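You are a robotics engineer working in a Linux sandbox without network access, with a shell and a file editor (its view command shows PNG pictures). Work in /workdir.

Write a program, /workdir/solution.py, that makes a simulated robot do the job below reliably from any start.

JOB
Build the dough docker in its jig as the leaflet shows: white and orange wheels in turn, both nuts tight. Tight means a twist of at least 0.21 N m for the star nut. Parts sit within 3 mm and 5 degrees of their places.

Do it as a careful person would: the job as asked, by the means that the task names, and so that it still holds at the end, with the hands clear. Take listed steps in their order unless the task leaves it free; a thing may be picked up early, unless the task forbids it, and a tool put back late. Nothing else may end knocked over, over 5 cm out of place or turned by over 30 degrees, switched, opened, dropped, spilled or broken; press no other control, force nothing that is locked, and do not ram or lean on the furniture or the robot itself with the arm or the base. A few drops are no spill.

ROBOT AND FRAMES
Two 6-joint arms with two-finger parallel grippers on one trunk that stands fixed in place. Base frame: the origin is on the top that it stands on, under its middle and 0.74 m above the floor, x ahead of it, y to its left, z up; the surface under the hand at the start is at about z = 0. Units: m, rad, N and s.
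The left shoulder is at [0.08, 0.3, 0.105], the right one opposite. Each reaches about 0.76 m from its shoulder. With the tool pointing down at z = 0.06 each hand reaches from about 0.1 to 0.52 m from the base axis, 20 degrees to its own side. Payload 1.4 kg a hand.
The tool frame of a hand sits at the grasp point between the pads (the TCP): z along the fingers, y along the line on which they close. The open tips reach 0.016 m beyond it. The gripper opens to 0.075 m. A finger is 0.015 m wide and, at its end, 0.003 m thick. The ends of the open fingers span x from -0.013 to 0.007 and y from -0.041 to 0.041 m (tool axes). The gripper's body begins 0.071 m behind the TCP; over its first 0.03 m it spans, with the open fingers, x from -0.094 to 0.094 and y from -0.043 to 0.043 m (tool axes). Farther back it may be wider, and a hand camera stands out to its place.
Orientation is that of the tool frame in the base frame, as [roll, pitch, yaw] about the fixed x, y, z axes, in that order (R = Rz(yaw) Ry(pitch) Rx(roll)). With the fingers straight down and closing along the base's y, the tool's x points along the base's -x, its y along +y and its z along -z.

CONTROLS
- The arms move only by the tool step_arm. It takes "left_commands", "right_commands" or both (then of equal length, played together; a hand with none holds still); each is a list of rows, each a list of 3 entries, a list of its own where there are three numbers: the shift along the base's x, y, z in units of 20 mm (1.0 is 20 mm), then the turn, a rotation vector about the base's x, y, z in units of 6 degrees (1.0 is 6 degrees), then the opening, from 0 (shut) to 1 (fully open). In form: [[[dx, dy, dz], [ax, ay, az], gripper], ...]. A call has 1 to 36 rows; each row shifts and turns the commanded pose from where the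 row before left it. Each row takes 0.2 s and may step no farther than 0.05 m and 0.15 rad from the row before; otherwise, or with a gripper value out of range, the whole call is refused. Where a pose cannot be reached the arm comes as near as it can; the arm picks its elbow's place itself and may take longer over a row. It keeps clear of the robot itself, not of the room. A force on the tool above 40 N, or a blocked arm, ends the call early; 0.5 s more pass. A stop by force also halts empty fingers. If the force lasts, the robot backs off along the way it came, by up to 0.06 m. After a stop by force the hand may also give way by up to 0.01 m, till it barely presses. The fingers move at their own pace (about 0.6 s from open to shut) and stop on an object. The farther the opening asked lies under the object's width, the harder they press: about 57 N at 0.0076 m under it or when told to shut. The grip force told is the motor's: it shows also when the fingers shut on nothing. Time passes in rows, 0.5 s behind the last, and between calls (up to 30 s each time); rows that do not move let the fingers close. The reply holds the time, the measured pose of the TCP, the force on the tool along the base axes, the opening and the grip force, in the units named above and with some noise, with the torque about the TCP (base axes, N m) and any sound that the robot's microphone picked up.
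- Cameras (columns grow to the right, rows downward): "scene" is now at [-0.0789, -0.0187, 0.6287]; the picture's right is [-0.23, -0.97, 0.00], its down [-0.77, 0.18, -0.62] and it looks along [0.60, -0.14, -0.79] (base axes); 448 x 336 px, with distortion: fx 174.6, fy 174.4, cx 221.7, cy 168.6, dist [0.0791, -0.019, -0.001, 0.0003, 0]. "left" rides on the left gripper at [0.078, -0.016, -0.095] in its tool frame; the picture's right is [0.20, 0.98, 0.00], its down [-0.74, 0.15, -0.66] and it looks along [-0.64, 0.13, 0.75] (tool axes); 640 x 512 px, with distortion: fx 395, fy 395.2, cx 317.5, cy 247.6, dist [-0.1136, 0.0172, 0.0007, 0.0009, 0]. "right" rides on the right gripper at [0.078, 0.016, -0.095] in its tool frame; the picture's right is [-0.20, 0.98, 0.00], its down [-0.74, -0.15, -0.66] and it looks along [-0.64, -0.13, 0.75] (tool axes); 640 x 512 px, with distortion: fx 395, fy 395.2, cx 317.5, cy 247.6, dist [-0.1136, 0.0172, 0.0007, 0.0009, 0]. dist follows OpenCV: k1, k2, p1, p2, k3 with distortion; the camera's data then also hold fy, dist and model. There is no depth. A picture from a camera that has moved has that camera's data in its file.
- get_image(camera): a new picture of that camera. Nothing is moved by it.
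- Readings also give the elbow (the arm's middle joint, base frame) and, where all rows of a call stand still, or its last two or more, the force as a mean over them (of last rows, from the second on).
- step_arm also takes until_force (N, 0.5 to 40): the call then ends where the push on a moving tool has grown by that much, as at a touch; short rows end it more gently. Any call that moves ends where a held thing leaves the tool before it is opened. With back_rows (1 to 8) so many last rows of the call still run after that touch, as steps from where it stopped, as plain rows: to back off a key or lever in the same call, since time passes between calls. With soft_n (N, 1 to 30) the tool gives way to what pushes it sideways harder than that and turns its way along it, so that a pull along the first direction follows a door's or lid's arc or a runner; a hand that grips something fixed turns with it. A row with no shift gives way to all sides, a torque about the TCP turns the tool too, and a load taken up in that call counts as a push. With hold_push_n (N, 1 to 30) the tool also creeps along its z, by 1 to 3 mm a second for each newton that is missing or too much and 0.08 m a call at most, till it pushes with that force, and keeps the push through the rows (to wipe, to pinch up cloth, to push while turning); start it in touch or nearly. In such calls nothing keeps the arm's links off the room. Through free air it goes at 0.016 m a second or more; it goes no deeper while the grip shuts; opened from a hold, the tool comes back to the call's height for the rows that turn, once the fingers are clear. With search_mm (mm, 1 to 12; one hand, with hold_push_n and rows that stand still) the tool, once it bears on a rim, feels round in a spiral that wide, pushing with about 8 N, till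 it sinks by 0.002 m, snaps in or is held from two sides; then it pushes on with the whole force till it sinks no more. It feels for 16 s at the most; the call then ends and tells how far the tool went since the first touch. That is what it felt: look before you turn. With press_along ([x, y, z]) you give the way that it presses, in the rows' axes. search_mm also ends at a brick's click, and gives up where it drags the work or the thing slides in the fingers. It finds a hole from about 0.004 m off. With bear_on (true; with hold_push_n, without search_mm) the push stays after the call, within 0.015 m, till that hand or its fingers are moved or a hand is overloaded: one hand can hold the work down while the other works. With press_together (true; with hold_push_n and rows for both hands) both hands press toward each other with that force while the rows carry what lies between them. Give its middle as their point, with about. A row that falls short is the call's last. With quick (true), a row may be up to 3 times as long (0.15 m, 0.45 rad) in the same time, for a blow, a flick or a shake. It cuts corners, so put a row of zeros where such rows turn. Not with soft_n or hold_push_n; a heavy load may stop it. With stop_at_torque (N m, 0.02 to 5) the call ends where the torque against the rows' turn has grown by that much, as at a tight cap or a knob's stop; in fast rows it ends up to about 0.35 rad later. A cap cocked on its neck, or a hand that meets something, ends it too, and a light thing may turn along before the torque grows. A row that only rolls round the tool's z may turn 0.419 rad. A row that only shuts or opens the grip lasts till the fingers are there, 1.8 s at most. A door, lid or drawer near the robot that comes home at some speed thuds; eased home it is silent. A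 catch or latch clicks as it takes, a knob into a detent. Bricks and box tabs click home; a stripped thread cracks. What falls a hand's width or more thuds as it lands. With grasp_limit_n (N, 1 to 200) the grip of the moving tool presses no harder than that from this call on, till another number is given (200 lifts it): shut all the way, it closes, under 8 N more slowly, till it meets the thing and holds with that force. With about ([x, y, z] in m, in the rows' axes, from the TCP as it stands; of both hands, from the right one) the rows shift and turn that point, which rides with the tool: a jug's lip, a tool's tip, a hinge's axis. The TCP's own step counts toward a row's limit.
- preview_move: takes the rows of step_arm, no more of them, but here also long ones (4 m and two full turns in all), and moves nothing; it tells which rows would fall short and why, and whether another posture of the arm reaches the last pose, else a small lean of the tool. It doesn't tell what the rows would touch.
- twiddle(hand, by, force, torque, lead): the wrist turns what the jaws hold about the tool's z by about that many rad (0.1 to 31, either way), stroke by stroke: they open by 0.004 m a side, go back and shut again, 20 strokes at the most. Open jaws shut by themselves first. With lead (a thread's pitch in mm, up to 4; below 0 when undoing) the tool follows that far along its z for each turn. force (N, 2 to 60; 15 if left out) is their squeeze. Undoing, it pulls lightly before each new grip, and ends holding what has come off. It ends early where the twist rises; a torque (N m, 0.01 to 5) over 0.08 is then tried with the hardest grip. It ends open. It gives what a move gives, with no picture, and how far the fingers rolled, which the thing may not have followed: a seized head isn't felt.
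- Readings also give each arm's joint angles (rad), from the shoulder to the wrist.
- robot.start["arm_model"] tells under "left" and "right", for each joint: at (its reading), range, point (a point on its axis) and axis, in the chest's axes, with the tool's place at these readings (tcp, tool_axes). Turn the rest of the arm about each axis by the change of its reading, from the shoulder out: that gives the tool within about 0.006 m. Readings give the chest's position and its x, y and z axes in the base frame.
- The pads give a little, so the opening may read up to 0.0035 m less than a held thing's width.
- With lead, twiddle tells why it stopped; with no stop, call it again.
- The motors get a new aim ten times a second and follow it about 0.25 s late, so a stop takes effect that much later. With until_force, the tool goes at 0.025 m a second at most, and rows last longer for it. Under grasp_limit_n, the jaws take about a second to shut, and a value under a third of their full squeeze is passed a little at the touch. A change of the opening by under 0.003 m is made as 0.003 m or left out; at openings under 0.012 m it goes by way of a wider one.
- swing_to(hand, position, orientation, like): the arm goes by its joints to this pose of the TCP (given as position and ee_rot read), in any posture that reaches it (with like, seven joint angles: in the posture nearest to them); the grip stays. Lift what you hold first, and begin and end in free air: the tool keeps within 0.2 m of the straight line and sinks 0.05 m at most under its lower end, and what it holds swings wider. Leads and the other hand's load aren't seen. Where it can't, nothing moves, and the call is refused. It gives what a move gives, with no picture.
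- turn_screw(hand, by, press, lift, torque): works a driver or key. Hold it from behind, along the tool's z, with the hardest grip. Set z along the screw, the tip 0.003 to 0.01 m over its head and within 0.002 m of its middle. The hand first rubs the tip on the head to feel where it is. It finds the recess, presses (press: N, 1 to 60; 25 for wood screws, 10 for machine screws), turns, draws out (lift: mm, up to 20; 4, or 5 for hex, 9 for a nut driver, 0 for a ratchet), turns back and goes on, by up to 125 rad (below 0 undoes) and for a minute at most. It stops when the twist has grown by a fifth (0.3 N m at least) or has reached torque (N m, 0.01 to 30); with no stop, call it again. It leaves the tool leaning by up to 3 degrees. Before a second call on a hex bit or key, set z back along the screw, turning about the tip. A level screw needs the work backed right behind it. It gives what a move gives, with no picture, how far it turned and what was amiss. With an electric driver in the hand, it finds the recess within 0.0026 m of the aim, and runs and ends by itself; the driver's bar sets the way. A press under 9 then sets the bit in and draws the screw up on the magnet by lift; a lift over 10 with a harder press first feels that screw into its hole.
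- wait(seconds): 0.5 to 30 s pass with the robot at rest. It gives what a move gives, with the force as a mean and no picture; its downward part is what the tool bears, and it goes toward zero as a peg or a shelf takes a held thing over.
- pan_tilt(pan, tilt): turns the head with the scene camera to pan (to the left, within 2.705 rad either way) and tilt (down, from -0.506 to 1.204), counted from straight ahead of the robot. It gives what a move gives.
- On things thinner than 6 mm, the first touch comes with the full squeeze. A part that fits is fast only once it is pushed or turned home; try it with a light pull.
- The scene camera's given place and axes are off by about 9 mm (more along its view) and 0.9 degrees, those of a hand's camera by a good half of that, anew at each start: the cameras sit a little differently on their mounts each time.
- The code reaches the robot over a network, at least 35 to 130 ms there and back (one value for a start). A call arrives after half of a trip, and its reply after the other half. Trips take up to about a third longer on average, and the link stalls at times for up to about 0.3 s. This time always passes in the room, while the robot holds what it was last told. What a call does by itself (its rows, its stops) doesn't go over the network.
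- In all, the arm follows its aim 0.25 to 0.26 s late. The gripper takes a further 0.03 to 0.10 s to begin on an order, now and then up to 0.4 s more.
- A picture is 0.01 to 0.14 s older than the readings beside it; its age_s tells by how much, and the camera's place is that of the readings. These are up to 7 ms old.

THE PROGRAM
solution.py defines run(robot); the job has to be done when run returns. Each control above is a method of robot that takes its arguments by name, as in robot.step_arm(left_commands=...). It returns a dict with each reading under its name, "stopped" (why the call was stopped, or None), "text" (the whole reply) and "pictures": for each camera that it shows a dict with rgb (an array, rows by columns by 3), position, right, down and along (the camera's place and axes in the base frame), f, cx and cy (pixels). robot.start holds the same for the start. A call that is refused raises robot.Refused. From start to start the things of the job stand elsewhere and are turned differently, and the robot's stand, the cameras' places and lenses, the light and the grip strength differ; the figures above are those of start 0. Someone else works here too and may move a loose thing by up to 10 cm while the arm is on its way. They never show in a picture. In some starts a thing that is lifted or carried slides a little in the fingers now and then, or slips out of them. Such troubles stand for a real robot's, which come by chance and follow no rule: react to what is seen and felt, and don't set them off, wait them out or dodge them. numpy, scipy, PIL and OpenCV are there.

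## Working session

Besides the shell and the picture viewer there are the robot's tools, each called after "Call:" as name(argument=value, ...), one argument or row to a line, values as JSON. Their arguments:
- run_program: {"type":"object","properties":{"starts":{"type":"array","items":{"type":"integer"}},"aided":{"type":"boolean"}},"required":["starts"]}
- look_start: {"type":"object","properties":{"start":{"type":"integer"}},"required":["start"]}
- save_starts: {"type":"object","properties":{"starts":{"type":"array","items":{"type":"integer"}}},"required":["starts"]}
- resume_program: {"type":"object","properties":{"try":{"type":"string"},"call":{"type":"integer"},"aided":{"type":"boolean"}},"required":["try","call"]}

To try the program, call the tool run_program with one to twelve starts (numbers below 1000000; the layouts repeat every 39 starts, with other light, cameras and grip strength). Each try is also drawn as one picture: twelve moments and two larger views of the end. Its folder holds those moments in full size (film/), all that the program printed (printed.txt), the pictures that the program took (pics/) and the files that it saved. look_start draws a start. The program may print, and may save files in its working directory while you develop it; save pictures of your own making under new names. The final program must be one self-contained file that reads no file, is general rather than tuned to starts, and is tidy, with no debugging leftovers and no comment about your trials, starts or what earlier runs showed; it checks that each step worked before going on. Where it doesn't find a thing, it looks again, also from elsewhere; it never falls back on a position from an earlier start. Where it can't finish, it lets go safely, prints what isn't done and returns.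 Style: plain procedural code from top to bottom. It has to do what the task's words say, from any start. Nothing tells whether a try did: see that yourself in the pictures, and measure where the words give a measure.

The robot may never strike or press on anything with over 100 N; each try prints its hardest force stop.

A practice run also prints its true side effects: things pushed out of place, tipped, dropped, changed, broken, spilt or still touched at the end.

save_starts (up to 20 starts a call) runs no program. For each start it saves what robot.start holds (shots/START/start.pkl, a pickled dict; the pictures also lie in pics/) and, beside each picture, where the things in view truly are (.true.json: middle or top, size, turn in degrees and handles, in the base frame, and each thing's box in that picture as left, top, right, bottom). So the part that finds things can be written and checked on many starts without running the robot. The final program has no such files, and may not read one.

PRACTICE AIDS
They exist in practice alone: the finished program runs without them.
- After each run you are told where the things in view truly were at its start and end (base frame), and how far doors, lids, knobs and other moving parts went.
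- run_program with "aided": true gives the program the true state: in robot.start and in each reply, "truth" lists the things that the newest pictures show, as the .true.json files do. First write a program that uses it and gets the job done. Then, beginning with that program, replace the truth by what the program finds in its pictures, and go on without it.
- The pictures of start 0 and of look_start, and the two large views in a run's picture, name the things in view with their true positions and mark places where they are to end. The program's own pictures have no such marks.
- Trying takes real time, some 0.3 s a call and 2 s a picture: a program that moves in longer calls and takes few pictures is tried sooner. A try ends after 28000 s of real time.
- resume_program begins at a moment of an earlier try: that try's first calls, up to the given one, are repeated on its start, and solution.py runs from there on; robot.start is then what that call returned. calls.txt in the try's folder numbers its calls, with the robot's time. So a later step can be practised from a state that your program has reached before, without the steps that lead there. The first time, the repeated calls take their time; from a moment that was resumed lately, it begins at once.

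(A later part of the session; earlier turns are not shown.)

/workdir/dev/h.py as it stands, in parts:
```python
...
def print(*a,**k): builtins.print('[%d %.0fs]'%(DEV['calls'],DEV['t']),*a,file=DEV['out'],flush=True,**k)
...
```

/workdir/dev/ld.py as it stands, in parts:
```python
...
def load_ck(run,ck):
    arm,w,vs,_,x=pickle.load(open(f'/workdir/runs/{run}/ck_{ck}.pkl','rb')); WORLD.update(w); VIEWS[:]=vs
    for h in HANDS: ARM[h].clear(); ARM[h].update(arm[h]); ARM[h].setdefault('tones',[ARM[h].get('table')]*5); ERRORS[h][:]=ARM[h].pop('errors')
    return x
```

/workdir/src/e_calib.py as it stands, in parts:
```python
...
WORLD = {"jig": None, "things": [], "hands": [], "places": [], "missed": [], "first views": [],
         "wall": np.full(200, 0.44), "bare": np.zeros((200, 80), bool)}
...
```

```bash
cd /workdir && cat src/j_seat.py src/k_nut.py src/f_plan.py
```

```text
# ---------------------------------------------------------------- putting parts in their places

BOLT_TIP = 0.15 * Z
NUT_CATCHES = 0.0077  # how far over its seat a nut sinks onto the thread


def seat_bolt(robot, hand, seat):
    """Leans the bolt so that a corner of its head dips into the pocket, slides that corner home and rights the bolt."""
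    bolt, pocket = ARM[hand]["held"], seat
    corner = square(0, 0, np.sqrt(2))

    def leaning(shift, height, lean, twist=0):
        return carrying(hand, pocket @ pose(shift * corner + height * Z, rotmat(DEG * (lean * np.cross(Z, corner) + twist * Z))))

    def head():
        return difference(pocket, held_pose(hand))[:3]

    margin, room = columns(hand, leaning(0, 0, 9), [[0, 0.016]], 0.008, [bolt])
    corner = corner[strain(margin.min(1), room.min(1)).argmin()]
    print("corner", apply(bolt["in hand"], corner) - bolt["in hand"][:3, 3], margin.min(1), room.min(1) * 1000)  # DEV
    for start in (-0.0035, -0.005, -0.002, -0.0035, -0.0065):
        slide(robot, hand, leaning(start, 0.016, 8), 0.004, free=True)
        view = look(robot, hand)
        if not locate_in_hand(view):
            return False
        spread = np.diag([0.001] * 3 + [0.004] * 3)
        jig = refine(view, SHAPES["jig"], WORLD["jig"], WORLD["jig"], spread, in_the_way(view, ["jig"]), 5)
        if jig and jig["score"] > 0.6:
            pocket = pose(apply(jig["pose"] @ inverse(WORLD["jig"]), seat[:3, 3]), seat[:3, :3])
        print("pocket", jig and jig["score"], mm(seat, pocket))  # DEV
        point = bolt["in hand"][:3, 3]
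        settle(robot, hand, leaning(start, 0.0115, 8), point, (0.7, 0.7, 1), 3)
        print("  over", head() * 1000, corner)  # DEV
        slide(robot, hand, leaning(start, 0.0075, 8), 0.002)
        print("  touch", head() * 1000, feel(hand))  # DEV
        for push, *attitude in ((0.8, 8), (1.4, 8), (1.7, 6), (1.4, 4, 3), (1.4, 4, -3)):
            if head()[2] < 0.005 or head() @ corner > 0.005 or not holding(hand):
                break
            way = pocket[:3, :3] @ (0.006 * corner - head() * [1, 1, 0])
            press(robot, hand, leaning(0.001, head()[2] - 0.0005, *attitude), point, push * way / np.linalg.norm(way) - 2 * Z)
            print("  pushed", push, head() * 1000, feel(hand))  # DEV
        if not holding(hand):
            return False
        if head()[2] < 0.0075:
            press(robot, hand, leaning(0, 0, 0), point, -2 * Z)
            print("bolt in", mm(pocket, held_pose(hand)), feel(hand))  # DEV
            if head()[2] < 0.003 and np.linalg.norm(head()[:2]) < 0.012:
                return holding(hand)
        lift(robot, hand, 0.014 - head()[2])
    return False


def sight_line(view, bolt, radius):
    """A list of the camera's place and the direction in which it sees a bolt's tip; empty if it does not."""
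    fit, eye = fit_thread(view, bolt, radius), view["camera"][:3, 3]
    ray = fit and apply(fit["pose"], BOLT_TIP) - eye
    return [(eye, ray / np.linalg.norm(ray))] if fit else []


def meeting_point(lines, guess, spread):
    """The point nearest to lines of sight and to a guess, which is good to `spread` along x, y and z."""
    normal, pull = np.diag(np.array(spread) ** -2.0), np.zeros(3)
    for eye, ray in lines:
        across = (np.eye(3) - np.outer(ray, ray)) / 0.0004 ** 2
        normal, pull = normal + across, pull + across @ (eye - guess)
    return guess + np.linalg.solve(normal, pull)


def tip_of(bolt):
    return apply(bolt["pose"], BOLT_TIP)


def set_tip(bolt, tip):
    """Leans a bolt in its pocket so that its tip is at this point."""
    lean = rotmat(np.cross(Z, tip - bolt["seat"][:3, 3]) / BOLT_TIP[2])
    bolt["pose"] = pose(tip - lean @ BOLT_TIP, lean)


def bolts_for(kind, seat):
    """The seated bolts that pass through a part at this seat, the near one first."""
    bolts = [bolt for bolt in seated("bolt") if gap(bolt["seat"], seat) < (0.035 if kind == "side arm" else 0.015)]
    return sorted(bolts, key=lambda bolt: bolt["seat"][0, 3])


def over(seat, bolt, tip, height, pitch=0.0):
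    """The pose of a part that has the hole for this bolt at a height over a tip, and its far end raised by `pitch`."""
    hole = (bolt["seat"][:3, 3] - seat[:3, 3]) * [1, 1, 0]
    return pose(tip + height * Z, rotmat(-pitch * DEG * WORLD["jig"][:3, 1])) @ pose(-hole, seat[:3, :3])


def sight_tips(robot, hand, seat, bolts, spread):
    """Finds the bolts' tips anew, from just over them or, if the held part hides one, from beside them."""
    lines, heading_axes = [[] for _ in bolts], turn(Z, azimuth_of(tool_pose(hand)))
    back = -0.025 * (ARM[hand]["held"]["kind"] == "handle")
    for offset in ((0, 0), (back, 0.028), (back, -0.028), (back + 0.02, 0.04), (back + 0.02, -0.04)):
        place = tip_of(bolts[0]) + heading_axes[:, :2] @ offset
        slide(robot, hand, carrying(hand, over(seat, bolts[0], place, 0.015)), 0.005, free=True)
        view = look(robot, hand)
        if not locate_in_hand(view):
            return False
        lines = [own or sight_line(view, bolt, 0.008) for bolt, own in zip(bolts, lines)]
        if all(lines):
            break
    print("tips", offset, [len(own) for own in lines], 1000 * np.array([meeting_point(own, tip_of(bolt), spread) - tip_of(bolt) for own, bolt in zip(lines, bolts)]).ravel())  # DEV
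    for bolt, own in zip(bolts, lines):
        set_tip(bolt, meeting_point(own, tip_of(bolt), spread))
    return all(lines)


def peck(robot, hand, seat, bolt, aim, pitches):
    """Lowers one hole of the held part gently onto a bolt's tip and stands the bolt upright. True if the tip is in.

    A bolt leans over at the least push and the part cannot slide on it, so nothing but the aim finds the hole.
    """
    hole = apply(inverse(seat), bolt["seat"][:3, 3]) * [1, 1, 0]
    point, tip = apply(ARM[hand]["held"]["in hand"], hole), tip_of(bolt) + aim
    home = apply(bolt["seat"], BOLT_TIP)

    def at(place, height, pitch):
        return carrying(hand, over(seat, bolt, place, height, pitch))

    def depth():
        return tip[2] - apply(tool_pose(hand), point)[2]

    slide(robot, hand, at(tip, 0.004, pitches[0]), 0.004, free=True)
    settle(robot, hand, at(tip, 0.003, pitches[0]), point, (0.6, 0.6, 1.2), 6)
    print("over", (apply(tool_pose(hand), point) - tip) * 1000, aim * 1000, aim_error(robot, hand, bolt, hole))  # DEV
    slide(robot, hand, at(tip, -0.0015, pitches[1]), 0.002)
    sink(robot, hand, point, 0.0045)
    print("pecked", (apply(tool_pose(hand), point) - tip) * 1000, feel(hand))  # DEV
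    if np.linalg.norm((tip - home)[:2]) > 0.004:
        tip[:2] = home[:2]
        press(robot, hand, at(tip, -depth(), pitches[1]), point, -0.7 * Z)
        set_tip(bolt, tip - aim)
    if 0.002 < depth() < 0.005:
        slide(robot, hand, at(tip, -depth() - 0.001, pitches[1]), 0.002)
        sink(robot, hand, point, 0.003)
        print("entered", (apply(tool_pose(hand), point) - tip) * 1000, feel(hand))  # DEV
    if depth() > (0.0035 if ARM[hand]["held"]["kind"] == "nut" else 0.005):
        return True
    set_tip(bolt, [*tip_of(bolt)[:2], np.clip(tip[2] - depth() + 0.0005, BOLT_TOP - 0.005, BOLT_TOP + 0.005)])
    return False


def take_down(robot, hand, seat, drop):
    """Takes the held part down its bolts to `drop` above its seat. Where it sticks, it is drawn back and rocked."""
    rocks = [(0, 0, 4), (0, 0, -4)] * (ARM[hand]["held"]["kind"] == "handle") + [(2, 0, 0), (-2, 0, 0), (0, 2, 0), (0, -2, 0)]
    lean = np.eye(4)
    while holding(hand):
        goal = max(held_pose(hand)[2, 3] - seat[2, 3] - 0.018, drop)
        slide(robot, hand, carrying(hand, raised(seat, goal) @ lean), 0.005)
        height = held_pose(hand)[2, 3] - seat[2, 3]
        if height > goal + 0.006:
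            print("stuck", mm(seat, held_pose(hand)), feel(hand))  # DEV
            if not rocks:
                return False
            lean = pose(rotation=rotmat(np.multiply(rocks.pop(0), DEG)))
            slide(robot, hand, carrying(hand, raised(seat, height + 0.004) @ lean), 0.005)
        elif goal == drop:
            print("down", mm(seat, held_pose(hand)), drop, feel(hand))  # DEV
            return True
    return False


def thread_on(robot, hand, seat, drop):
    """Sets a part on the tips of its bolts, the near one first, and takes it down them.

    The camera tells least about the distance to a tip. A miss tells the tip's height, and with it that distance;
    after further misses the aim is varied.
    """
    kind = ARM[hand]["held"]["kind"]
    bolts = bolts_for(kind, seat)
    aims = [[(0, 0), (0, 0), (2, 0), (-2, 0), (0, 2), (0, -2), (4, 0), (-4, 0)] for _ in bolts]
    pitches, spread = [(9, 9), (9, 4)] if len(bolts) == 2 else [(0, 0)], (0.001, 0.001, 0.001)
    while all(aims) and sight_tips(robot, hand, seat, bolts, spread):
        for bolt, own, pitch in zip(bolts, aims, pitches):
            if not peck(robot, hand, seat, bolt, turn(Z, azimuth_of(tool_pose(hand)))[:, :2] @ own[0] / 1000, pitch):
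                own.pop(0)
                break
        else:
            if kind == "nut" or take_down(robot, hand, seat, drop):
                return holding(hand)
            aims = [own[1:] for own in aims]
        if not holding(hand):
            return False
        lowest = apply(held_pose(hand), SHAPES[kind]["skin"])[:, 2].min()
        lift(robot, hand, BOLT_TOP + 0.01 - lowest)
        spread = (0.002, 0.002, 0.0005)
    return False


def mount_part(robot, hand, seat):
    """Carries the held part to its seat and lets go of it there. False if it still holds it."""
    thing, choice = ARM[hand]["held"], choose_turn(hand, seat)
    if choice is None:
        return False
    kind, (seat, drop) = thing["kind"], choice
    there = travel(robot, hand, backward(hand, carrying(hand, raised(seat, entry_height(kind, seat) + 0.016))))
    placed = there and holding(hand) and (seat_bolt(robot, hand, seat) if kind == "bolt" else thread_on(robot, hand, seat, drop))
    if placed or not holding(hand):
        let_go(robot, hand, thing, raised(seat, NUT_CATCHES * (kind == "nut")), BOLT_TOP)
    return not holding(hand)


def views_of_stack(robot, hand, points, count):
    """Yields pictures of these points from different sides."""
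    options, rays = postures_seeing(hand, points, 0.17, 0.27, 0.02), []
    if len(options):
        lines = points.mean(0) - (forward(hand, options) @ mount(hand))[:, :3, 3]
        lines /= np.linalg.norm(lines, axis=1)[:, None]
    for _ in range(count * (len(options) > 0)):
        alike = np.max([np.abs(lines[:, 2] + 0.7)] + [np.abs(lines @ ray) for ray in rays], axis=0)
        best = (alike + 0.08 * np.linalg.norm(options - joints(hand), axis=1)).argmin()
        rays.append(lines[best])
        if travel(robot, hand, options[best]):
            yield look(robot, hand)


def find_tip(views, bolt):
    """Looks for the tip of a bolt that may lean far over in its pocket. True if two views agree on it."""
    home = apply(bolt["seat"], BOLT_TIP)
    for radius in (0.008, 0.025):
        set_tip(bolt, home)
        lines = [line for view in views for line in sight_line(view, bolt, radius)]
        for pair in combinations(lines, 2):
            tip = meeting_point(pair, home, (0.02, 0.02, 0.003))
            near = [(eye, ray) for eye, ray in lines if np.linalg.norm(np.cross(tip - eye, ray)) < 0.002]
            if len(near) > 1 and abs(tip[2] - home[2]) < 0.004 and np.linalg.norm(tip - home) < 0.03:
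                doubt = 0.001 if np.linalg.norm(tip - home) < 0.003 else 0.008
                set_tip(bolt, meeting_point(near, home, (doubt, doubt, 0.002)))
                print("tip", len(views), radius, len(near), (tip_of(bolt) - home) * 1000)  # DEV
                return True
    return False


def find_seated(view, thing, seat):
    """Whether a part is seen at its seat, or on its bolts' lean just beside it."""
    kind = thing["kind"]
    yaws = np.array(LOOKS[kind][2] if kind in ("wheel", "nut") else (-3, 0, 3)) * DEG
    fit = fit_near(view, kind, thing["colour"], thing["pose"], 0.008, yaws, standing(0.002, 0.03), in_the_way(view, [thing]))
    print("inspect", kind, fit and (round(float(fit["score"]), 2), mm(seat, fit["pose"])))  # DEV
    if fit and (np.abs(fit["pose"][:3, 3] - seat[:3, 3]) < [0.01, 0.01, 0.005]).all():
        thing["pose"] = fit["pose"]
        return True
    return False


def inspect(robot, hand, looks, thing=None, seat=None):
    """Finds where the bolts' tips are and tells whether a part is seen at this pose."""
    tips = [apply(bolt["seat"], BOLT_TIP) for bolt in seated("bolt")]
    unseen = [bolt for bolt in seated("bolt") if all(gap(nut["seat"], bolt["seat"]) > 0.01 for nut in seated("nut"))]
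    seen, views = thing is None or thing["kind"] == "bolt", []
    middle = np.mean(tips, 0) - 0.01 * Z if seen else seat[:3, 3] + 0.015 * Z
    if not seen:
        thing["pose"] = spun(seat, (heading(thing["pose"]) - heading(seat)) * (thing["kind"] in ("wheel", "nut")))
    for view in views_of_stack(robot, hand, np.vstack(tips + [middle + box((-0.025, 0.025), (-0.025, 0.025), [0])]), looks):
        views.append(view)
        seen = seen or find_seated(view, thing, seat)
        unseen = [bolt for bolt in unseen if not find_tip(views, bolt)]
        if seen and not unseen:
            break
    return seen and not any(thing is bolt for bolt in unseen)


# ---------------------------------------------------------------- tightening the nuts
# The wrist cannot point straight down at this height, so the tilted hand swings round the bolt.

STROKE, PITCH = 120 * DEG, 0.00125
TIGHT = 0.37  # N m over the wrist's own friction


def plan_strokes(nut):
    """The hand, its pose on the nut and the azimuth from which a stroke goes best."""
    azimuths, options = np.arange(36) * 10 * DEG, []
    for hand in WORLD["hands"]:
        for hold in holds_of([0], (22, 18, 26, 30), GRIPS["nut"]["spots"])[0]:
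            tools = pose(nut["seat"][:3, 3], turn(Z, azimuths)) @ hold
            margin, room = columns(hand, tools, np.array([[0, NUT_CATCHES, 0.035]]), opening("nut"), [nut])
            cost = strain(margin.min(1), np.minimum(room.min(1) + 0.005, 0.008))
            cost = np.max([np.roll(cost, i) for i in range(13)], axis=0)
            options.append((cost.min() + 0.02 * len(options), hand, hold, azimuths[cost.argmin()]))
    return min(options, key=lambda option: option[0])


def swing(robot, hand, hold, start, end, centre, sink=0.0):
    """Swings the hand round the vertical through a point. It gives the twist that is then felt, clockwise."""
    share = np.linspace(0, 1, int(abs(end - start) / 0.14) + 2)[1:]
    poses = pose(centre - np.outer(share, sink * Z), turn(Z, start + share * (end - start)))
    follow(robot, hand, backward(hand, poses @ hold))
    return ARM[hand]["reply"][hand + "_moment"][2]


def tighten(robot, nut, height):
    """Runs a nut down from this height over its seat with a grip that slips, then twists it tight with a firm one."""
    cost, hand, hold, first = plan_strokes(nut)
    centre, last = nut["seat"][:3, 3] + height * Z, first - STROKE
    print("strokes", cost, hand, first / DEG, np.arcsin(hold[2, 0]) / -DEG)  # DEV
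    if not np.isfinite(cost):
        return False
    set_grip(robot, hand, 0.044)
    start = pose(centre, turn(Z, first)) @ hold
    if not travel(robot, hand, backward(hand, raised(start, 0.035 - height))) or not slide(robot, hand, start):
        return False
    stops = np.linspace(first, last, 5)
    friction = np.mean([swing(robot, hand, hold, a, b, centre) for a, b in zip(stops, stops[1:])])
    azimuth, flat, stiff, tight = last, heading(nut["pose"]) + 30 * DEG, height == 0, False
    for _ in range(40):
        if stiff:
            nut["pose"][:3, 3] = centre
            fit = fit_near(look(robot, hand), "nut", "black", nut["pose"], 0.005, np.arange(0, 60, 10) * DEG,
                           standing(0.002, 0.02), [])
            print("nut", fit and (fit["score"], mm(nut["seat"], fit["pose"])))  # DEV
            flat = heading(fit["pose"]) + 30 * DEG if fit else flat
        aligned = first - (first - flat + 1e-6) % (60 * DEG)
        reset_command(robot, hand)
        swing(robot, hand, hold, azimuth, aligned, centre)
        if set_grip(robot, hand, 0, 200 if stiff else 14) < 0.02:
            break
        if stiff:
            for azimuth in np.arange(aligned, last, -4 * DEG)[1:]:
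                twist = swing(robot, hand, hold, azimuth + 4 * DEG, azimuth, centre) - friction
                print("  firm %.0f %.2f" % (azimuth / DEG, twist), ARM[hand]["width"])  # DEV
                tight = twist > TIGHT
                if tight:
                    break
        else:
            azimuth, twist = last, swing(robot, hand, hold, aligned, last, centre, 0.0015) - friction
            print("stroke %.2f" % twist, "%.2f" % friction, ARM[hand]["width"], ARM[hand]["reply"][hand + "_finger_force"])  # DEV
        set_grip(robot, hand, 0.044)
        if tight:
            break
        centre[2] = max(centre[2] - PITCH * (aligned - azimuth) / (2 * np.pi), nut["seat"][2, 3])
        flat, stiff = azimuth, twist > 0.12
    set_grip(robot, hand, 0.044)
    lift(robot, hand, 0.035)
    return tight and inspect(robot, hand, 6, nut, nut["seat"])


# ---------------------------------------------------------------- keeping clear of things

LOW_THINGS = 0.055  # whatever else lies about near the parts is lower than this
MIRROR = {"left": np.ones(6), "right": np.array([-1, 1, 1, 1, -1, -1])}
PARKED = {hand: MIRROR[hand] * [0.6, -0.5, 0.1, 1.3, 0, 0] for hand in HANDS}
OTHER = {"left": "right", "right": "left"}
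# Points on the robot: on the wrist's motors in the frame of the fourth link, all others in the tool frame.
MOTOR_SKIN = thinned(shape(lathe((31, 38), (31, 94), sides=12),
                           lathe((33, -38), (33, 38), sides=12)[:, [0, 2, 1]] - 74 * X)["skin"], 0.014)
WRIST_SKIN = thinned(shape(box((-94, 10), (-50, 50), (-100, -59)), lathe((30, -190), (30, -100), sides=12) - 44 * X)["skin"],
                     0.011)
CAMERA_SKIN = thinned(shape(box((72, 104), (0, 32), (-122, -88)),
                            np.vstack([box([-15], (-4, 4), (-132, -124)), box([80], (12, 20), (-112, -104))]))["skin"], 0.011)
FINGER_SKIN = np.vstack([thinned(FINGERS[1]["skin"], 0.009), FINGERS[1]["skin"][FINGERS[1]["skin"][:, 2] > 0]])


def aimed(point, azimuth, tilt, pad=(0, 0, 0)):
    """Tool poses that bring a point of the pads to a point, pointing down and by `tilt` toward the azimuth."""
    return pose(point, turn(Z, azimuth) @ turn(Y, np.pi - tilt)) @ pose(-np.asarray(pad, float))


def raised(t, height):
    return pose(np.multiply.outer(height, Z)) @ t


def heading(t):
    return np.arctan2(t[..., 1, 0], t[..., 0, 0])


def placed_things(but=()):
    """Shapes and poses of the jig and of all known things that no hand holds."""
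    skipped = list(but) + [arm["held"] for arm in ARM.values()]
    things = [(SHAPES[thing["kind"]], thing["pose"]) for thing in WORLD["things"]
              if not any(thing is other for other in skipped)]
    return things + [(SHAPES["jig"], WORLD["jig"])] * (WORLD["jig"] is not None and "jig" not in skipped)


def room_at(points, obstacles, far=0.04):
    """Distance of points to the nearest obstacle, up to `far`."""
    flat = points.reshape(-1, 3)
    room = np.full(len(flat), far)
    low, high = flat.min(0), flat.max(0)
    for model, where in obstacles:
        middle = apply(where, model["middle"])
        if np.linalg.norm(middle - np.clip(middle, low, high)) < np.linalg.norm(model["half"]) + far:
            local = apply(inverse(where), flat)
            outside = np.linalg.norm(np.maximum(np.abs(local - model["middle"]) - model["half"], 0), axis=1)
            near = np.flatnonzero(outside < room)
            room[near] = np.minimum(room[near], np.maximum(distance_to(model, local[near]), outside[near] - 1e-9))
    return room.reshape(points.shape[:-1])


def rod_distance(points, a, b):
    a, along = a[..., None, :], (b - a)[..., None, :]
    share = np.clip(((points - a) * along).sum(-1) / (along * along).sum(-1), 0, 1)
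    return np.linalg.norm(points - a - share[..., None] * along, axis=-1)


def cell_of(points):
    """Row and column in the maps of the table, which have cells of a centimetre."""
    return np.clip((points[..., 1] * 100 + 100).astype(int), 0, 199), np.clip((points[..., 0] * 100).astype(int), 0, 79)


def room_from_robot(hand, q, own):
    """How far points of the tool frame stay from the robot itself, as it reckons it, while the other arm is parked."""
    tools, places, _ = chain(hand, q - ERRORS[hand][0], as_read=True)
    other_tool, other, _ = chain(OTHER[hand], PARKED[OTHER[hand]], as_read=True)
    rods = [(base + [-0.01, -0.06, 0.04], base + [-0.01, 0.06, 0.04], 0.058) for base in BASE.values()]
    rods += [(places[:, 1], places[:, 2], 0.046), (0 * Z, [-0.06, 0, 0.65], 0.06), (other[0], other[2], 0.07),
             (other[2], other[3], 0.1), (other[3], other_tool[:3, 3], 0.16)]
    points = apply(tools, own)
    return np.min([rod_distance(points, a, b).min(1) - radius for a, b, radius in rods], axis=0)


def rooms(hand, q, width, but=(), load=None, floor=None):
    """The room to the table, the leaflets, the things and the robot (rows) for sets of joint angles (columns).

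    A load is given by points in the tool frame. Fingers and load stay above `floor`. Without one they may go low,
    but rather not where the table is not bare.
    """
    tools, places, _ = chain(hand, q)
    wrists = pose(places[:, 4], tools[:, :3, :3] @ TOOL_AT_ZERO.T @ turn(X, -q[:, 5]) @ turn(Z, -q[:, 4]))
    bulk = np.vstack([WRIST_SKIN, CAMERA_SKIN * [1, -1 if hand == "left" else 1, 1]])
    slim = np.vstack([(FINGER_SKIN + width / 2 * Y) * [1, side, 1] for side in (-1, 1)] + [load] * (load is not None))
    points = np.concatenate([apply(tools, slim), apply(tools, bulk), apply(wrists, MOTOR_SKIN)], axis=1)
    cells, heights, n = cell_of(points), points[..., 2], len(slim)
    from_table = heights - np.where(WORLD["bare"][cells], 0.008, LOW_THINGS)
    if floor is None:
        low = np.where(WORLD["bare"][cells], 1, np.maximum(from_table, 0.002))
        from_table[:, :n] = np.where(heights < 0, heights, low)[:, :n]
    else:
        from_table[:, :n] = heights[:, :n] - floor
    before_leaflets = WORLD["wall"][cells[0]] + 0.25 * heights - points[..., 0] - 0.005
    doubt = np.r_[np.clip(0.1 * (0.005 - slim[:, 2]), 0, 0.004), [0.004] * len(bulk), [0.007] * len(MOTOR_SKIN)]
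    from_things = room_at(points, placed_things(but)) - doubt
    return np.vstack([np.min([from_table, before_leaflets, from_things], axis=2),
                      room_from_robot(hand, q, np.vstack([slim, bulk])[::2])])


def load_of(hand):
    """Points on the thing that a hand holds, in the tool frame."""
    thing = ARM[hand]["held"]
    return None if thing is None else apply(thing["in hand"], thinned(SHAPES[thing["kind"]]["skin"], 0.006))


def route(hand, start, goal, margin=0.015):
    """Stops in joint space that lead from one posture to another; None if there are none.

    Each kind of room has to grow from what it is at the ends. The way over the things is tried first, then random ones.
    """
    def room(q):
        return rooms(hand, q, ARM[hand]["width"], load=load_of(hand), floor=LOW_THINGS - margin)

    def is_free(a, b):
        key = tuple(np.r_[a, b])
        if key not in known:
            q = np.linspace(a, b, int(np.abs(b - a).max() / 0.025) + 2)
            ways = np.linalg.norm(forward(hand, q)[:, :3, 3] - forward(hand, [[start], [goal]])[..., :3, 3], axis=2)
            needed = (ends[..., None] - 0.002 + np.multiply.outer([0.4, 0.15, 0.12, 0.15], ways)).min(1)
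            known[key] = (room(q) > np.minimum(needed, margin)).all()
        return known[key]

    known, ends, lifts = {}, room(np.array([start, goal])), (0, 0.12, 0.25, 0.45, 0.7, 1.0)
    for first, last, unfold in sorted(((a, b, c) for a in lifts for b in lifts for c in (0, 0.4, 0.8)), key=sum):
        up, down = start - first * np.eye(6)[1], goal - last * np.eye(6)[1]
        stops = np.maximum([start, up] + [(up + down) / 2 - unfold * np.eye(6)[2]] * (unfold > 0) + [down, goal], LOW + 0.03)
        if is_free(*stops[:2]) and is_free(*stops[-2:]) and all(map(is_free, stops[1:-2], stops[2:-1])):
            return stops
    random, trees = np.random.default_rng(0), ([[start]], [[goal]])
    for side in np.arange(600) % 2:
        path = trees[side][random.integers(len(trees[side]))]
        stop = path[-1] + random.normal([0, -0.4, -0.2, 0, 0, 0], 1) * 0.1 * len(path)
        if joint_margin(hand, stop) > 0.05 and stop[1] > -1 and is_free(path[-1], stop):
            trees[side].append(path + [stop])
            for back in sorted(trees[1 - side], key=lambda back: back[-1][1])[:2]:
                if is_free(stop, back[-1]):
                    print("detour", len(path), len(back))  # DEV
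                    return np.array(path + [stop] + back[::-1])[::1 - 2 * side]
    return None


def follow_route(robot, hand, goal):
    """Takes the arm along a route. One that the robot cuts short is planned anew, once."""
    for _ in range(2):
        stops = route(hand, joints(hand), goal) if joint_margin(hand, goal) > 0 else None
        if stops is None:
            return False
        legs = [joint_line(hand, a, b) for a, b in zip(stops, stops[1:]) if np.abs(b - a).max() > 1e-6]
        reset_command(robot, hand)
        if not legs or follow(robot, hand, np.vstack(legs + [goal])) or np.abs(joints(hand) - goal).max() < 0.05:
            return True
    return False


def park(robot, hand):
    return np.abs(joints(hand) - PARKED[hand]).max() < 0.1 or follow_route(robot, hand, PARKED[hand])


def travel(robot, hand, goal):
    """Takes the arm through free air to these joint angles, once the other one is out of the way."""
    return park(robot, OTHER[hand]) and follow_route(robot, hand, goal)
```

```bash
cd /workdir && cat dev/h.py dev/x_quick.py dev/x_dropbase.py dev/x_dropb.py dev/ed.py dev/mk.sh dev/lg.sh dev/rl.sh; cat dev/t94.py
```

```text
# ======== dev harness
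import pickle,time,traceback,builtins,sys,os
np.set_printoptions(precision=2,suppress=True,linewidth=200)
DEV={'calls':0,'truth':{},'pics':[],'t':0.,'out':open('log.txt','w'),'stops':0}
def print(*a,**k): builtins.print('[%d %.0fs]'%(DEV['calls'],DEV['t']),*a,file=DEV['out'],flush=True,**k)
say=builtins.print
class Proxy:
    def __init__(s,r): s.r=r; s.start=r.start; s.Refused=r.Refused
    def __getattr__(s,n):
        def call(**k):
            DEV['calls']+=1
            r=getattr(s.r,n)(**k)
            DEV['t']=r.get('time_s',DEV['t']); DEV['last']=r
            if r.get('truth'): DEV['truth']=r['truth']
            for line in r['text'].split('\n'):
                if any(w in line.lower() for w in('sound','heard','thud','click','slip','left the','crack')): print('!!',line[:200])
            if r.get('stopped'): print('!! stopped',r['stopped'])
            return r
        return call
_make_view=make_view
def make_view(hand,picture):
    v=_make_view(hand,picture); v['fits']=[]
    d=dict(call=DEV['calls'],hand=hand,slack=v['slack'],width=v['width'],truth=DEV['truth'],errors=ERRORS[hand].copy(),tag=DEV.get('tag',''))
    os.makedirs('p',exist_ok=True); pickle.dump(dict(d,pic=dict(picture)),open('p/%04d.pkl'%DEV['calls'],'wb')); DEV['pics'].append(dict(d,fits=v['fits'])); return v
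_refine=refine
def refine(view,model,*a,**k):
    f=_refine(view,model,*a,**k)
    if f and 'fits' in view: view['fits'].append([np.float32(x) for x in f['debug'][:4]]); del view['fits'][:-12]
    return f
def light(v): return {k:x for k,x in v.items() if k not in('colours','rgb','fits')}
def checkpoint(extra=None):
    arm={h:{k:(x if k!='reply' else {a:b for a,b in x.items() if a!='pictures'}) for k,x in dict(a,errors=ERRORS[h]).items()} for h,a in ARM.items()}
    pickle.dump((arm,dict(WORLD,**{'first views':[]}),[light(v) for v in VIEWS],DEV['calls'],extra),open('ck_%d.pkl'%DEV['calls'],'wb')); print('checkpoint')
def restore(path):
    arm,w,vs,DEV['calls'],extra=pickle.load(open(path,'rb'))
    for h in HANDS: ARM[h].clear(); ARM[h].update(arm[h]); ARM[h].setdefault('tones',[ARM[h].get('table')]*5); e=ARM[h].pop('errors'); ERRORS[h][:]=0; ERRORS[h][:len(e)]=e
    WORLD.update(w); IN_RACK[:]=[t for t in w['things'] if t['kind'] in LONG]; VIEWS[:]=vs; return extra
def dump():
    for p in DEV['pics']:
        s=1.5; im=cv2.resize(np.asarray(pickle.load(open('p/%04d.pkl'%p['call'],'rb'))['pic']['rgb']),None,fx=s,fy=s,interpolation=cv2.INTER_CUBIC)
        for f in p.pop('fits')[-12:]:
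            if f is None: continue
            for u,n,d,c in zip(*f):
                x,y=((u+0.5)*s-0.5).round().astype(int)
                if 0<=x<im.shape[1] and 0<=y<im.shape[0]: im[y,x]=(0,255,0) if abs(d)<0.7 and c>0.4 else (255,0,0) if c>0.4 else (255,255,0)
        im=np.ascontiguousarray(im[::-1,::-1,::-1]); cv2.putText(im,'%d %s %s'%(p['call'],p['hand'][0],p['tag']),(5,im.shape[0]-8),0,0.8,(255,255,255),2)
        cv2.imwrite('v_%04d.jpg'%p['call'],im,[1,93,cv2.IMWRITE_JPEG_SAMPLING_FACTOR,cv2.IMWRITE_JPEG_SAMPLING_FACTOR_444])
def mm(t,o): return difference(t,o)*np.r_[[1000]*3,[1/DEG]*3]
def show_cal():
    sd=np.sqrt(np.diag(np.linalg.inv(WORLD['normal'])))
    for i,h in enumerate(HANDS):
        e=ERRORS[h]; s=sd[30*i:30*i+30].reshape(5,6); print(h,'off',e[0]/DEG,s[0]/DEG,'flex',e[1]/DEG,'bl',e[2]/DEG,'mount',e[3,:3]*1000,s[3,:3]*1000,e[3,3:]/DEG,'foot',e[4,:3]*1000,e[4,3:5]/DEG)
    print('jig',WORLD['jig'][:2,3]*1000,heading(WORLD['jig'])/DEG,np.array([s['surprise'] for v in VIEWS for s in v['sightings'] if s['of jig']]).round())
def vs_truth():
    T={}
    for p in DEV['pics']:
        for t in p['truth'] or []: T[tuple(t['centre'])]=t
    if not T: return
    C=np.array(list(T))
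    for k in WORLD['things']:
        c=apply(k['pose'],SHAPES[k['kind']]['middle']); i=np.linalg.norm(C-c,axis=1).argmin(); print('   ',k['kind'],k['colour'],C[i]*1000,(c-C[i])*1000)
job=run
def main(robot): job(robot)
def run(robot):
    t=time.time()
    try: main(Proxy(robot))
    except Exception: e=traceback.format_exc(); print(e); say(e[-600:])
    checkpoint(); dump(); say('calls',DEV['calls'],'sim %.0f real %.0f cpu %.0f'%(DEV['t'],time.time()-t,time.process_time()),'MB',__import__('resource').getrusage(0).ru_maxrss//1024)
LAGS=[]
_play=play
def play(robot,hand,commands):
    m0=ARM[hand]['motors'].copy(); ok=_play(robot,hand,commands)
    if ok: LAGS.append((DEV['calls'],hand,m0,np.array(commands),backward(hand,read_pose(ARM[hand]['reply'],hand),as_read=True),np.r_[ARM[hand]['reply'][hand+'_contact_force'],ARM[hand]['reply'][hand+'_moment']]))
    return ok
_dump=dump
def dump(): _dump(); pickle.dump(LAGS,open('lags.pkl','wb'))
def truth(name): return [(np.array(t['centre'])*1000,t['yaw'],t['tilt']) for t in DEV['truth'] or [] if name in t['name']]
def things(kind): return [t for t in WORLD['things'] if t['kind']==kind]
def feel(h): r=ARM[h]['reply']; return np.r_[r[h+'_contact_force'],r[h+'_moment']]
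def aim_error(robot,h,bolt,hole):
    if not robot.start.get('truth') and not DEV['truth']: return ''
    look(robot,h); p=held_pose(h); k=ARM[h]['held']['kind']; c=apply(p,SHAPES[k]['middle'])
    T=[t for t in DEV['truth'] or [] if k in t['name']]; B=[t for t in DEV['truth'] or [] if 'long bolt' in t['name']]
    if not T or not B: return 'no truth'
    t=min(T,key=lambda t:np.linalg.norm(t['centre']-c)); off=(c-apply(p,hole))[:2]
    B=min(B,key=lambda t:np.linalg.norm(t['centre'][:2]-bolt['seat'][:2,3]))
    e=(np.array(t['centre'][:2])-off-B['centre'][:2])@turn(Z,azimuth_of(tool_pose(h)))[:2,:2]
    return 'true %.1f %.1f z %.1f lean %d'%(*e*1000,(t['centre'][2]-c[2])*1000,B['tilt'])
def tighten(robot,nut,height): return True
_travel=travel
def travel(robot,hand,goal):
    ok=_travel(robot,hand,goal)
    if not ok: print('NO ROUTE',hand,joints(hand),goal,traceback.extract_stack()[-2].name)
    return ok
_look_around=look_around
def look_around(robot,shift):
    print('look around'); checkpoint(); r=_look_around(robot,shift); print('  found',len(WORLD['things'])); return r
def tighten(robot,nut,height): return True
_travel=travel
def travel(robot,hand,goal):
    ok=_travel(robot,hand,goal)
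    if not ok: print('NO ROUTE',hand,joints(hand),goal,traceback.extract_stack()[-2].name)
    return ok
_look_around=look_around
def look_around(robot,shift):
    print('look around'); checkpoint(); r=_look_around(robot,shift); print('  found',len(WORLD['things'])); return r
DROP={'kinds':[], 'n':None}
_follow=follow
def follow(robot,hand,path,*a,**k):
    t=ARM[hand]['held']; path=np.atleast_2d(path)
    if t is not None and DROP['kinds'] and t['kind']==DROP['kinds'][0] and ARM[hand]['width']>.004:
        if DROP['n'] is None: DROP['n']=DROP['rng'].choice(DROP['when'])
        DROP['n']-=1
        if DROP['n']<0:
            DROP['kinds'].pop(0); DROP['n']=None; m=max(1,int(len(path)*DROP['rng'].uniform(.2,1)))
            _follow(robot,hand,path[:m]); w=ARM[hand]['width']; p=held_pose(hand)[:3,3]
            set_grip(robot,hand,w+.012); robot.wait(seconds=.6); set_grip(robot,hand,0); print('DROPPED',t['kind'],p*1000,ARM[hand]['width']); return False
    return _follow(robot,hand,path,*a,**k)
def seed(robot): DROP['rng']=np.random.default_rng(int(abs(sum(robot.start['left_position'])+sum(robot.start['right_position']))*1e4))
def tighten(robot,nut,height): return True
_travel=travel
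def travel(robot,hand,goal):
    ok=_travel(robot,hand,goal)
    if not ok: print('NO ROUTE',hand,joints(hand),goal,traceback.extract_stack()[-2].name)
    return ok
_look_around=look_around
def look_around(robot,shift):
    print('look around'); checkpoint(); r=_look_around(robot,shift); print('  found',len(WORLD['things'])); return r
DROP={'kinds':[], 'n':None}
_follow=follow
def follow(robot,hand,path,*a,**k):
    t=ARM[hand]['held']; path=np.atleast_2d(path)
    if t is not None and DROP['kinds'] and t['kind']==DROP['kinds'][0] and ARM[hand]['width']>.004:
        if DROP['n'] is None: DROP['n']=DROP['rng'].choice(DROP['when'])
        DROP['n']-=1
        if DROP['n']<0:
            DROP['kinds'].pop(0); DROP['n']=None; m=max(1,int(len(path)*DROP['rng'].uniform(.2,1)))
            _follow(robot,hand,path[:m]); w=ARM[hand]['width']; p=held_pose(hand)[:3,3]
            set_grip(robot,hand,w+.012); robot.wait(seconds=.6); set_grip(robot,hand,0); print('DROPPED',t['kind'],p*1000,ARM[hand]['width']); return False
    return _follow(robot,hand,path,*a,**k)
def seed(robot): DROP['rng']=np.random.default_rng(int(abs(sum(robot.start['left_position'])+sum(robot.start['right_position']))*1e4))
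def main(robot):
    seed(robot); DROP.update(kinds=['bolt'],when=[0,1,1,1,2,3])
    survey(robot); steps=STEPS[:2]; build(robot,steps); withdraw(robot); say('left',len(steps))
def _p(f): return '/workdir/'+f if '/' in f else '/workdir/src/'+f+'.py'
def sub(f,a,b,n=1):
    f=_p(f); s=open(f).read(); assert s.count(a)>=1,(f,a); s=s.replace(a,b) if n==0 else s.replace(a,b,n); open(f,'w').write(s)
def cut(f,a,b,new):
    f=_p(f); s=open(f).read(); i=s.index(a); j=s.index(b,i) if b else len(s); open(f,'w').write(s[:i]+new+s[j:])
#!/bin/bash
cd /workdir; cat src/*.py dev/h.py dev/$1.py > solution.py; python3 -m py_compile solution.py && wc -l solution.py
#!/bin/bash
# lg.sh run [from to]: compact log
cd /workdir; awk -v a=${2:-0} -v b=${3:-99999} '{n=substr($1,2)+0; if(n>=a&&n<=b)print}' runs/$1/log.txt | grep -v -e '\]     ' -e ' off \[' -e checkpoint -e '\] lean' | sed -e 's/np.float..(//g; s/array(//g; s/  */ /g; s/\[ /[/g; s/ \]/]/g; s/\([0-9]\.[0-9][0-9]\)[0-9]*/\1/g; s/ [0-9]*s\]/]/' | cut -c1-${W:-150}
#!/bin/bash
# rl.sh run: recovery-level log
cd /workdir; W=${W:-130} dev/lg.sh $1 $2 $3 | grep -E '^\[' | grep -v -E '\] (pushed|touch|over|pocket|corner|ring|tip |tips|pecked|entered|down|refused swing|!! stopped stopped|found|wide|jig|inspect)' 
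exec(open('/workdir/dev/ld.py').read())
import re
for run in sys.argv[1:]:
    cks=sorted(int(f.split('_')[-1][:-4]) for f in glob.glob(f'runs/{run}/ck_*.pkl')); L=open(f'runs/{run}/log.txt').read()
    looks=[int(x) for x in re.findall(r'\[(\d+) \d+s\] look around',L)]; ends=[int(x) for x in re.findall(r'\[(\d+) \d+s\]   found',L)]
    load_ck(run,cks[0]); old=[v for v in (pic(run,c) for c in calls_with_pics(run,0,cks[0])) if v['width']<.02]
    for v in old: v['log']=None
    for a,b in list(zip(looks,ends))[1:5:2]:
        load_ck(run,a); WORLD['first views']=old
        for v in old: place_view(v)
        V=[pic(run,c) for c in calls_with_pics(run,a+1,b)]; T={tuple(t['centre']) for v in V for t in v['log']['truth'] or [] if t['name']=='long bolt' and t['tilt']>40}
        part=[t for t in WORLD['things'] if t['kind']=='bolt' and 'handled' in t and 'seat' not in t][0]; print(run,a,T); find_fallen(V,part)
```

```bash
cd /workdir && cat dev/ld.py | head -40; ls runs | tail -12; cat > dev/t95.py <<'E'
exec(open('/workdir/dev/ld.py').read())
for run in sys.argv[1:]:
    cks=sorted(int(f.split('_')[-1][:-4]) for f in glob.glob(f'runs/{run}/ck_*.pkl'))
    for c in cks[:1]+cks[-1:]:
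        load_ck(run,c); P=np.array(WORLD['places']); print(run,c,len(P),P[:,:2].min(0),P[:,:2].max(0),WORLD['hands'],WORLD['jig'][:2,3])
E
python3 dev/t95.py 033_start18 033_start26 033_start1; dev/rl.sh 033_start18 | head -60
```

```text
import sys,pickle,time,glob
for f in sorted(glob.glob('/workdir/src/*.py')): exec(compile(open(f).read(),f,'exec'))
np.set_printoptions(precision=2,suppress=True,linewidth=200)
def views(run):
    V=[]
    for h in HANDS: ARM[h].pop('table',None); ERRORS[h][:]=0
    for l in pickle.load(open(f'/workdir/runs/{run}/log.pkl','rb')):
        a=ARM[l['hand']]; a['slack']=l['slack']; a['width']=l['width']; v=make_view(l['hand'],l['pic']); v['log']=l; V.append(v)
    return V
def pic(run,call):
    p=pickle.load(open(f'/workdir/runs/{run}/p/%04d.pkl'%call,'rb')); h=p['hand']; a=ARM[h]; a['slack']=p['slack']; a['width']=p['width']; ERRORS[h][:]=p['errors']
    v=make_view(h,p['pic']); v['log']=p; return v
def calls_with_pics(run,a=0,b=99999): return [n for n in sorted(int(f[-8:-4]) for f in glob.glob(f'/workdir/runs/{run}/p/*.pkl')) if a<=n<=b]
def wr(n,im): cv2.imwrite(n,np.ascontiguousarray(im[:,:,::-1]))
def grid(ims,c):
    ims=list(ims)
    while len(ims)%c: ims.append(np.zeros_like(ims[0]))
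    return np.vstack([np.hstack(ims[i:i+c]) for i in range(0,len(ims),c)])
def overlay(rgb,fits,s=2):
    im=cv2.resize(rgb,None,fx=s,fy=s,interpolation=cv2.INTER_CUBIC)
    for f in fits:
        for u,n,d,c,e in zip(*f['debug']):
            p=tuple(((u+0.5)*s-0.5).round().astype(int)); cv2.circle(im,p,int(s>2),(0,255,0) if abs(d)<0.7 and c>0.4 else (255,0,0) if c>0.4 else (255,255,0),-1) if s>2 else cv2.rectangle(im,p,(p[0]+1,p[1]+1),(0,255,0) if abs(d)<0.7 and c>0.4 else (255,0,0) if c>0.4 else (255,255,0),-1)
    return im
PAL=np.array([(200,200,120),(255,255,255),(255,120,0),(0,60,255),(0,0,0),(120,50,50),(180,130,40)],np.uint8)
def plot(series,W=320,H=260,title='',xl=None,yl=None):
    """series: list of (x,y,rgb)"""
    im=np.full((H,W,3),255,np.uint8); xs=np.concatenate([np.atleast_1d(s[0]) for s in series]); ys=np.concatenate([np.atleast_1d(s[1]) for s in series])
    xl=xl or (np.nanmin(xs),np.nanmax(xs)+1e-9); yl=yl or (np.nanmin(ys),np.nanmax(ys)+1e-9)
    P=lambda x,y:(int(35+(x-xl[0])/(xl[1]-xl[0])*(W-45)),int(H-20-(y-yl[0])/(yl[1]-yl[0])*(H-35)))
    for k,l in enumerate((xl,yl)):
        st=10**np.floor(np.log10((l[1]-l[0])/3)); st*=min((1,2,5,10),key=lambda m:abs((l[1]-l[0])/st/m-5))
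        for t in np.arange(np.ceil(l[0]/st),l[1]/st+1e-9)*st:
            a,b=(P(t,yl[0]),P(t,yl[1])) if k==0 else (P(xl[0],t),P(xl[1],t)); cv2.line(im,a,b,(215,215,215)); cv2.putText(im,'%g'%round(t,6),(a[0]-8,H-5) if k==0 else (1,a[1]+4),0,0.36,(0,0,0))
    for x,y,c in series:
        for a,b in zip(np.atleast_1d(x),np.atleast_1d(y)):
            if np.isfinite(a+b): cv2.circle(im,P(a,b),2,c,-1)
    cv2.putText(im,title,(40,11),0,0.42,(0,0,0)); return im
def load_run(run,ck,keep=lambda p:True):
    arm,w,vs,_,_=pickle.load(open(f'/workdir/runs/{run}/ck_{ck}.pkl','rb')); WORLD.update(w); VIEWS[:]=vs; V=[]
030_start96
031_start96
032_start73
033_start1
033_start10
033_start13
033_start18
033_start2
033_start22
033_start26
033_start4
old7
033_start18 152 14 [ 0.14 -0.27] [0.51 0.3 ] ['left', 'right'] [0.37 0.03]
033_start18 905 126 [ 0.14 -0.91] [0.51 0.3 ] ['left', 'right'] [0.37 0.03]
033_start26 156 14 [ 0.13 -0.27] [0.46 0.31] ['left', 'right'] [0.38 0.03]
033_start26 668 84 [ 0.13 -0.82] [0.46 0.31] ['left', 'right'] [0.38 0.03]
033_start1 154 14 [ 0.16 -0.29] [0.52 0.32] ['left', 'right'] [0.37 0.03]
033_start1 876 126 [ 0.13 -0.92] [0.52 0.33] ['left', 'right'] [0.37 0.03]
[152] STEP bolt None 0 cost 1.1 right (59.0), 20.0))
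[156] located bolt (0.85, [0.08, -0.01, -0.06, -0.1 , 0.18, -0.]))
[160] at grip [0.49 0.1 0.3 0.09 0.61 -0.09]
[163] in hand 0.84 0.84 [-0.27 -0.51 0.25 -0.26 0.12 -0.04]
[168] DROPPED bolt [298. 2.78 86.92] 0.0
[170] The bolt has slipped out of the fingers.
[186] look around
[258] fallen? bolt [0.37 0. 0.02] 10 [0.76 0.78 0.78 0.58 0.54 0.6]
[258] fallen? bolt [0.46 -0.78 0.02] 5 [0.76 0.78 0.78 0.58 0.54 0.6 0.13 0.23 0.23 0.24 0.19 0.22]
[258] fallen? bolt [0.25 -0.88 0.02] 4 [0.76 0.78 0.78 0.58 0.54 0.6 0.13 0.23 0.23 0.24 0.19 0.22 0.44 0.45 0.47 0.5 0.49 0.49]
[258] fallen? bolt [0.47 -0.45 0.02] 4 [0.76 0.78 0.78 0.58 0.54 0.6 0.13 0.23 0.23 0.24 0.19 0.22 0.44 0.45 0.47 0.5 0.49 0.49 0.
[258] fallen? bolt [0.39 -0.41 0.02] 4 [0.76 0.78 0.78 0.58 0.54 0.6 0.13 0.23 0.23 0.24 0.19 0.22 0.44 0.45 0.47 0.5 0.49 0.49 0.
[258] lies at [383.03 -0.45 23.37] [1. -0.04 -0.04]
[258] look around
[330] fallen? bolt [0.37 0. 0.02] 10 [0.8 0.81 0.81 0.59 0.55 0.44]
[330] fallen? bolt [0.46 -0.77 0.02] 5 [0.8 0.81 0.81 0.59 0.55 0.44 0.37 0.38 0.41 0.41 0.36 0.45]
[330] fallen? bolt [0.25 -0.88 0.02] 4 [0.8 0.81 0.81 0.59 0.55 0.44 0.37 0.38 0.41 0.41 0.36 0.45 0.42 0.43 0.38 0.5 0.46 0.46]
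[330] fallen? bolt [0.24 -0.76 0.02] 3 [0.8 0.81 0.81 0.59 0.55 0.44 0.37 0.38 0.41 0.41 0.36 0.45 0.42 0.43 0.38 0.5 0.46 0.46 0.
[330] fallen? bolt [0.27 -0.4 0.02] 3 [0.8 0.81 0.81 0.59 0.55 0.44 0.37 0.38 0.41 0.41 0.36 0.45 0.42 0.43 0.38 0.5 0.46 0.46 0.4
[330] lies at [383.38 -0.57 24.39] [1. -0.04 -0.04]
[330] move aside bolt [0.31 0.] 14.94 left [0.22 0.2]
[336] located bolt (0.68, [0.32, 0.17, -0.83, -0.11, -0.27, 0.01]))
[342] at grip [-0.52 -0.42 0.25 0.23 -0.25 -0.12]
[345] in hand 0.85 0.85 [0.73 1.59 0.03 0.75 -0.4 0.19]
[348] in hand 0.65 0.65 [-0.08 5.03 1.86 2.29 -0.01 0.13]
[352] move aside bolt [0.22 0.2] 5.43 left [0.3 0.14]
[356] located bolt None
[356] STEP bolt None 1 cost 0.9 right (44.0), 16.0))
[362] located bolt (0.71, [0.07, -0.03, 0.15, -0.17, 0.31, -0.]))
[366] at grip [0.74 0.27 -0.17 -0.03 0.36 0.16]
[369] in hand 0.81 0.81 [0.04 0.32 0.37 0.19 -0.02 0.81]
[373] in hand 0.87 0.87 [-0.01 0.22 0.98 0.17 -0.1 0.49]
[380] bolt in [-1.74 -0.68 -1.53 -0.08 0.24 0.15] [-3. -3.8 -1.3 -0.02 -0.08 -0.03]
[389] move aside bolt [0.22 0.2] 5.43 left [0.3 0.14]
[396] located bolt None
[396] STEP bolt None 0 cost inf None None
[396] look around
[468] fallen? bolt [0.27 0.17 0.02] 12 [0.49 0.49 0.48 0.28 0.33 0.37]
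[468] fallen? bolt [0.25 -0.88 0.02] 4 [0.49 0.49 0.48 0.28 0.33 0.37 0.41 0.51 0.51 0.5 0.52 0.47]
[468] fallen? bolt [0.46 -0.77 0.02] 4 [0.49 0.49 0.48 0.28 0.33 0.37 0.41 0.51 0.51 0.5 0.52 0.47 0.24 0.21 0.26 0.22 0.17 0.17]
[468] fallen? bolt [0.47 -0.46 0.02] 4 [0.49 0.49 0.48 0.28 0.33 0.37 0.41 0.51 0.51 0.5 0.52 0.47 0.24 0.21 0.26 0.22 0.17 0.17 0
[468] fallen? bolt [0.24 -0.76 0.02] 3 [0.49 0.49 0.48 0.28 0.33 0.37 0.41 0.51 0.51 0.5 0.52 0.47 0.24 0.21 0.26 0.22 0.17 0.17 0
[468] lies at [247.51 -839.22 28.73] [-0.09 0.9 0.41]
[468] move aside bolt [0.25 -0.91] inf left False
[468] move aside bolt [0.25 -0.91] inf left False
[468] STEP bolt None 1 cost inf None None
[468] look around
[540] fallen? bolt [0.27 0.17 0.02] 11 [0.45 0.47 0.49 0.26 0.34 0.32]
[540] fallen? bolt [0.46 -0.78 0.02] 5 [0.45 0.47 0.49 0.26 0.34 0.32 0.25 0.26 0.19 0.21 0.25 0.31]
[540] fallen? bolt [0.25 -0.89 0.02] 4 [0.45 0.47 0.49 0.26 0.34 0.32 0.25 0.26 0.19 0.21 0.25 0.31 0.32 0.36 0.38 0.41 0.43 0.43]
[540] fallen? bolt [0.27 -0.4 0.02] 4 [0.45 0.47 0.49 0.26 0.34 0.32 0.25 0.26 0.19 0.21 0.25 0.31 0.32 0.36 0.38 0.41 0.43 0.43 0
[540] fallen? bolt [0.24 -0.76 0.02] 3 [0.45 0.47 0.49 0.26 0.34 0.32 0.25 0.26 0.19 0.21 0.25 0.31 0.32 0.36 0.38 0.41 0.43 0.43 
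[540] lies at [240.71 -754.63 31.27] [0. 0.93 0.36]
[540] move aside bolt [0.24 -0.82] 0.60 right [0.18 -0.54]
[544] cut short: time_s: 1245.0
[547] cut short: time_s: 1249.6
[548] NO ROUTE right [-0.93 0.56 -0.51 1.25 0.33 0.48] [-1.15 0.65 -0.47 1.06 -0.17 0.39] take
[548] move aside bolt [0.24 -0.82] 0.60 right [0.18 -0.54]
[551] cut short: time_s: 1255.2
[554] cut short: time_s: 1259.8
```

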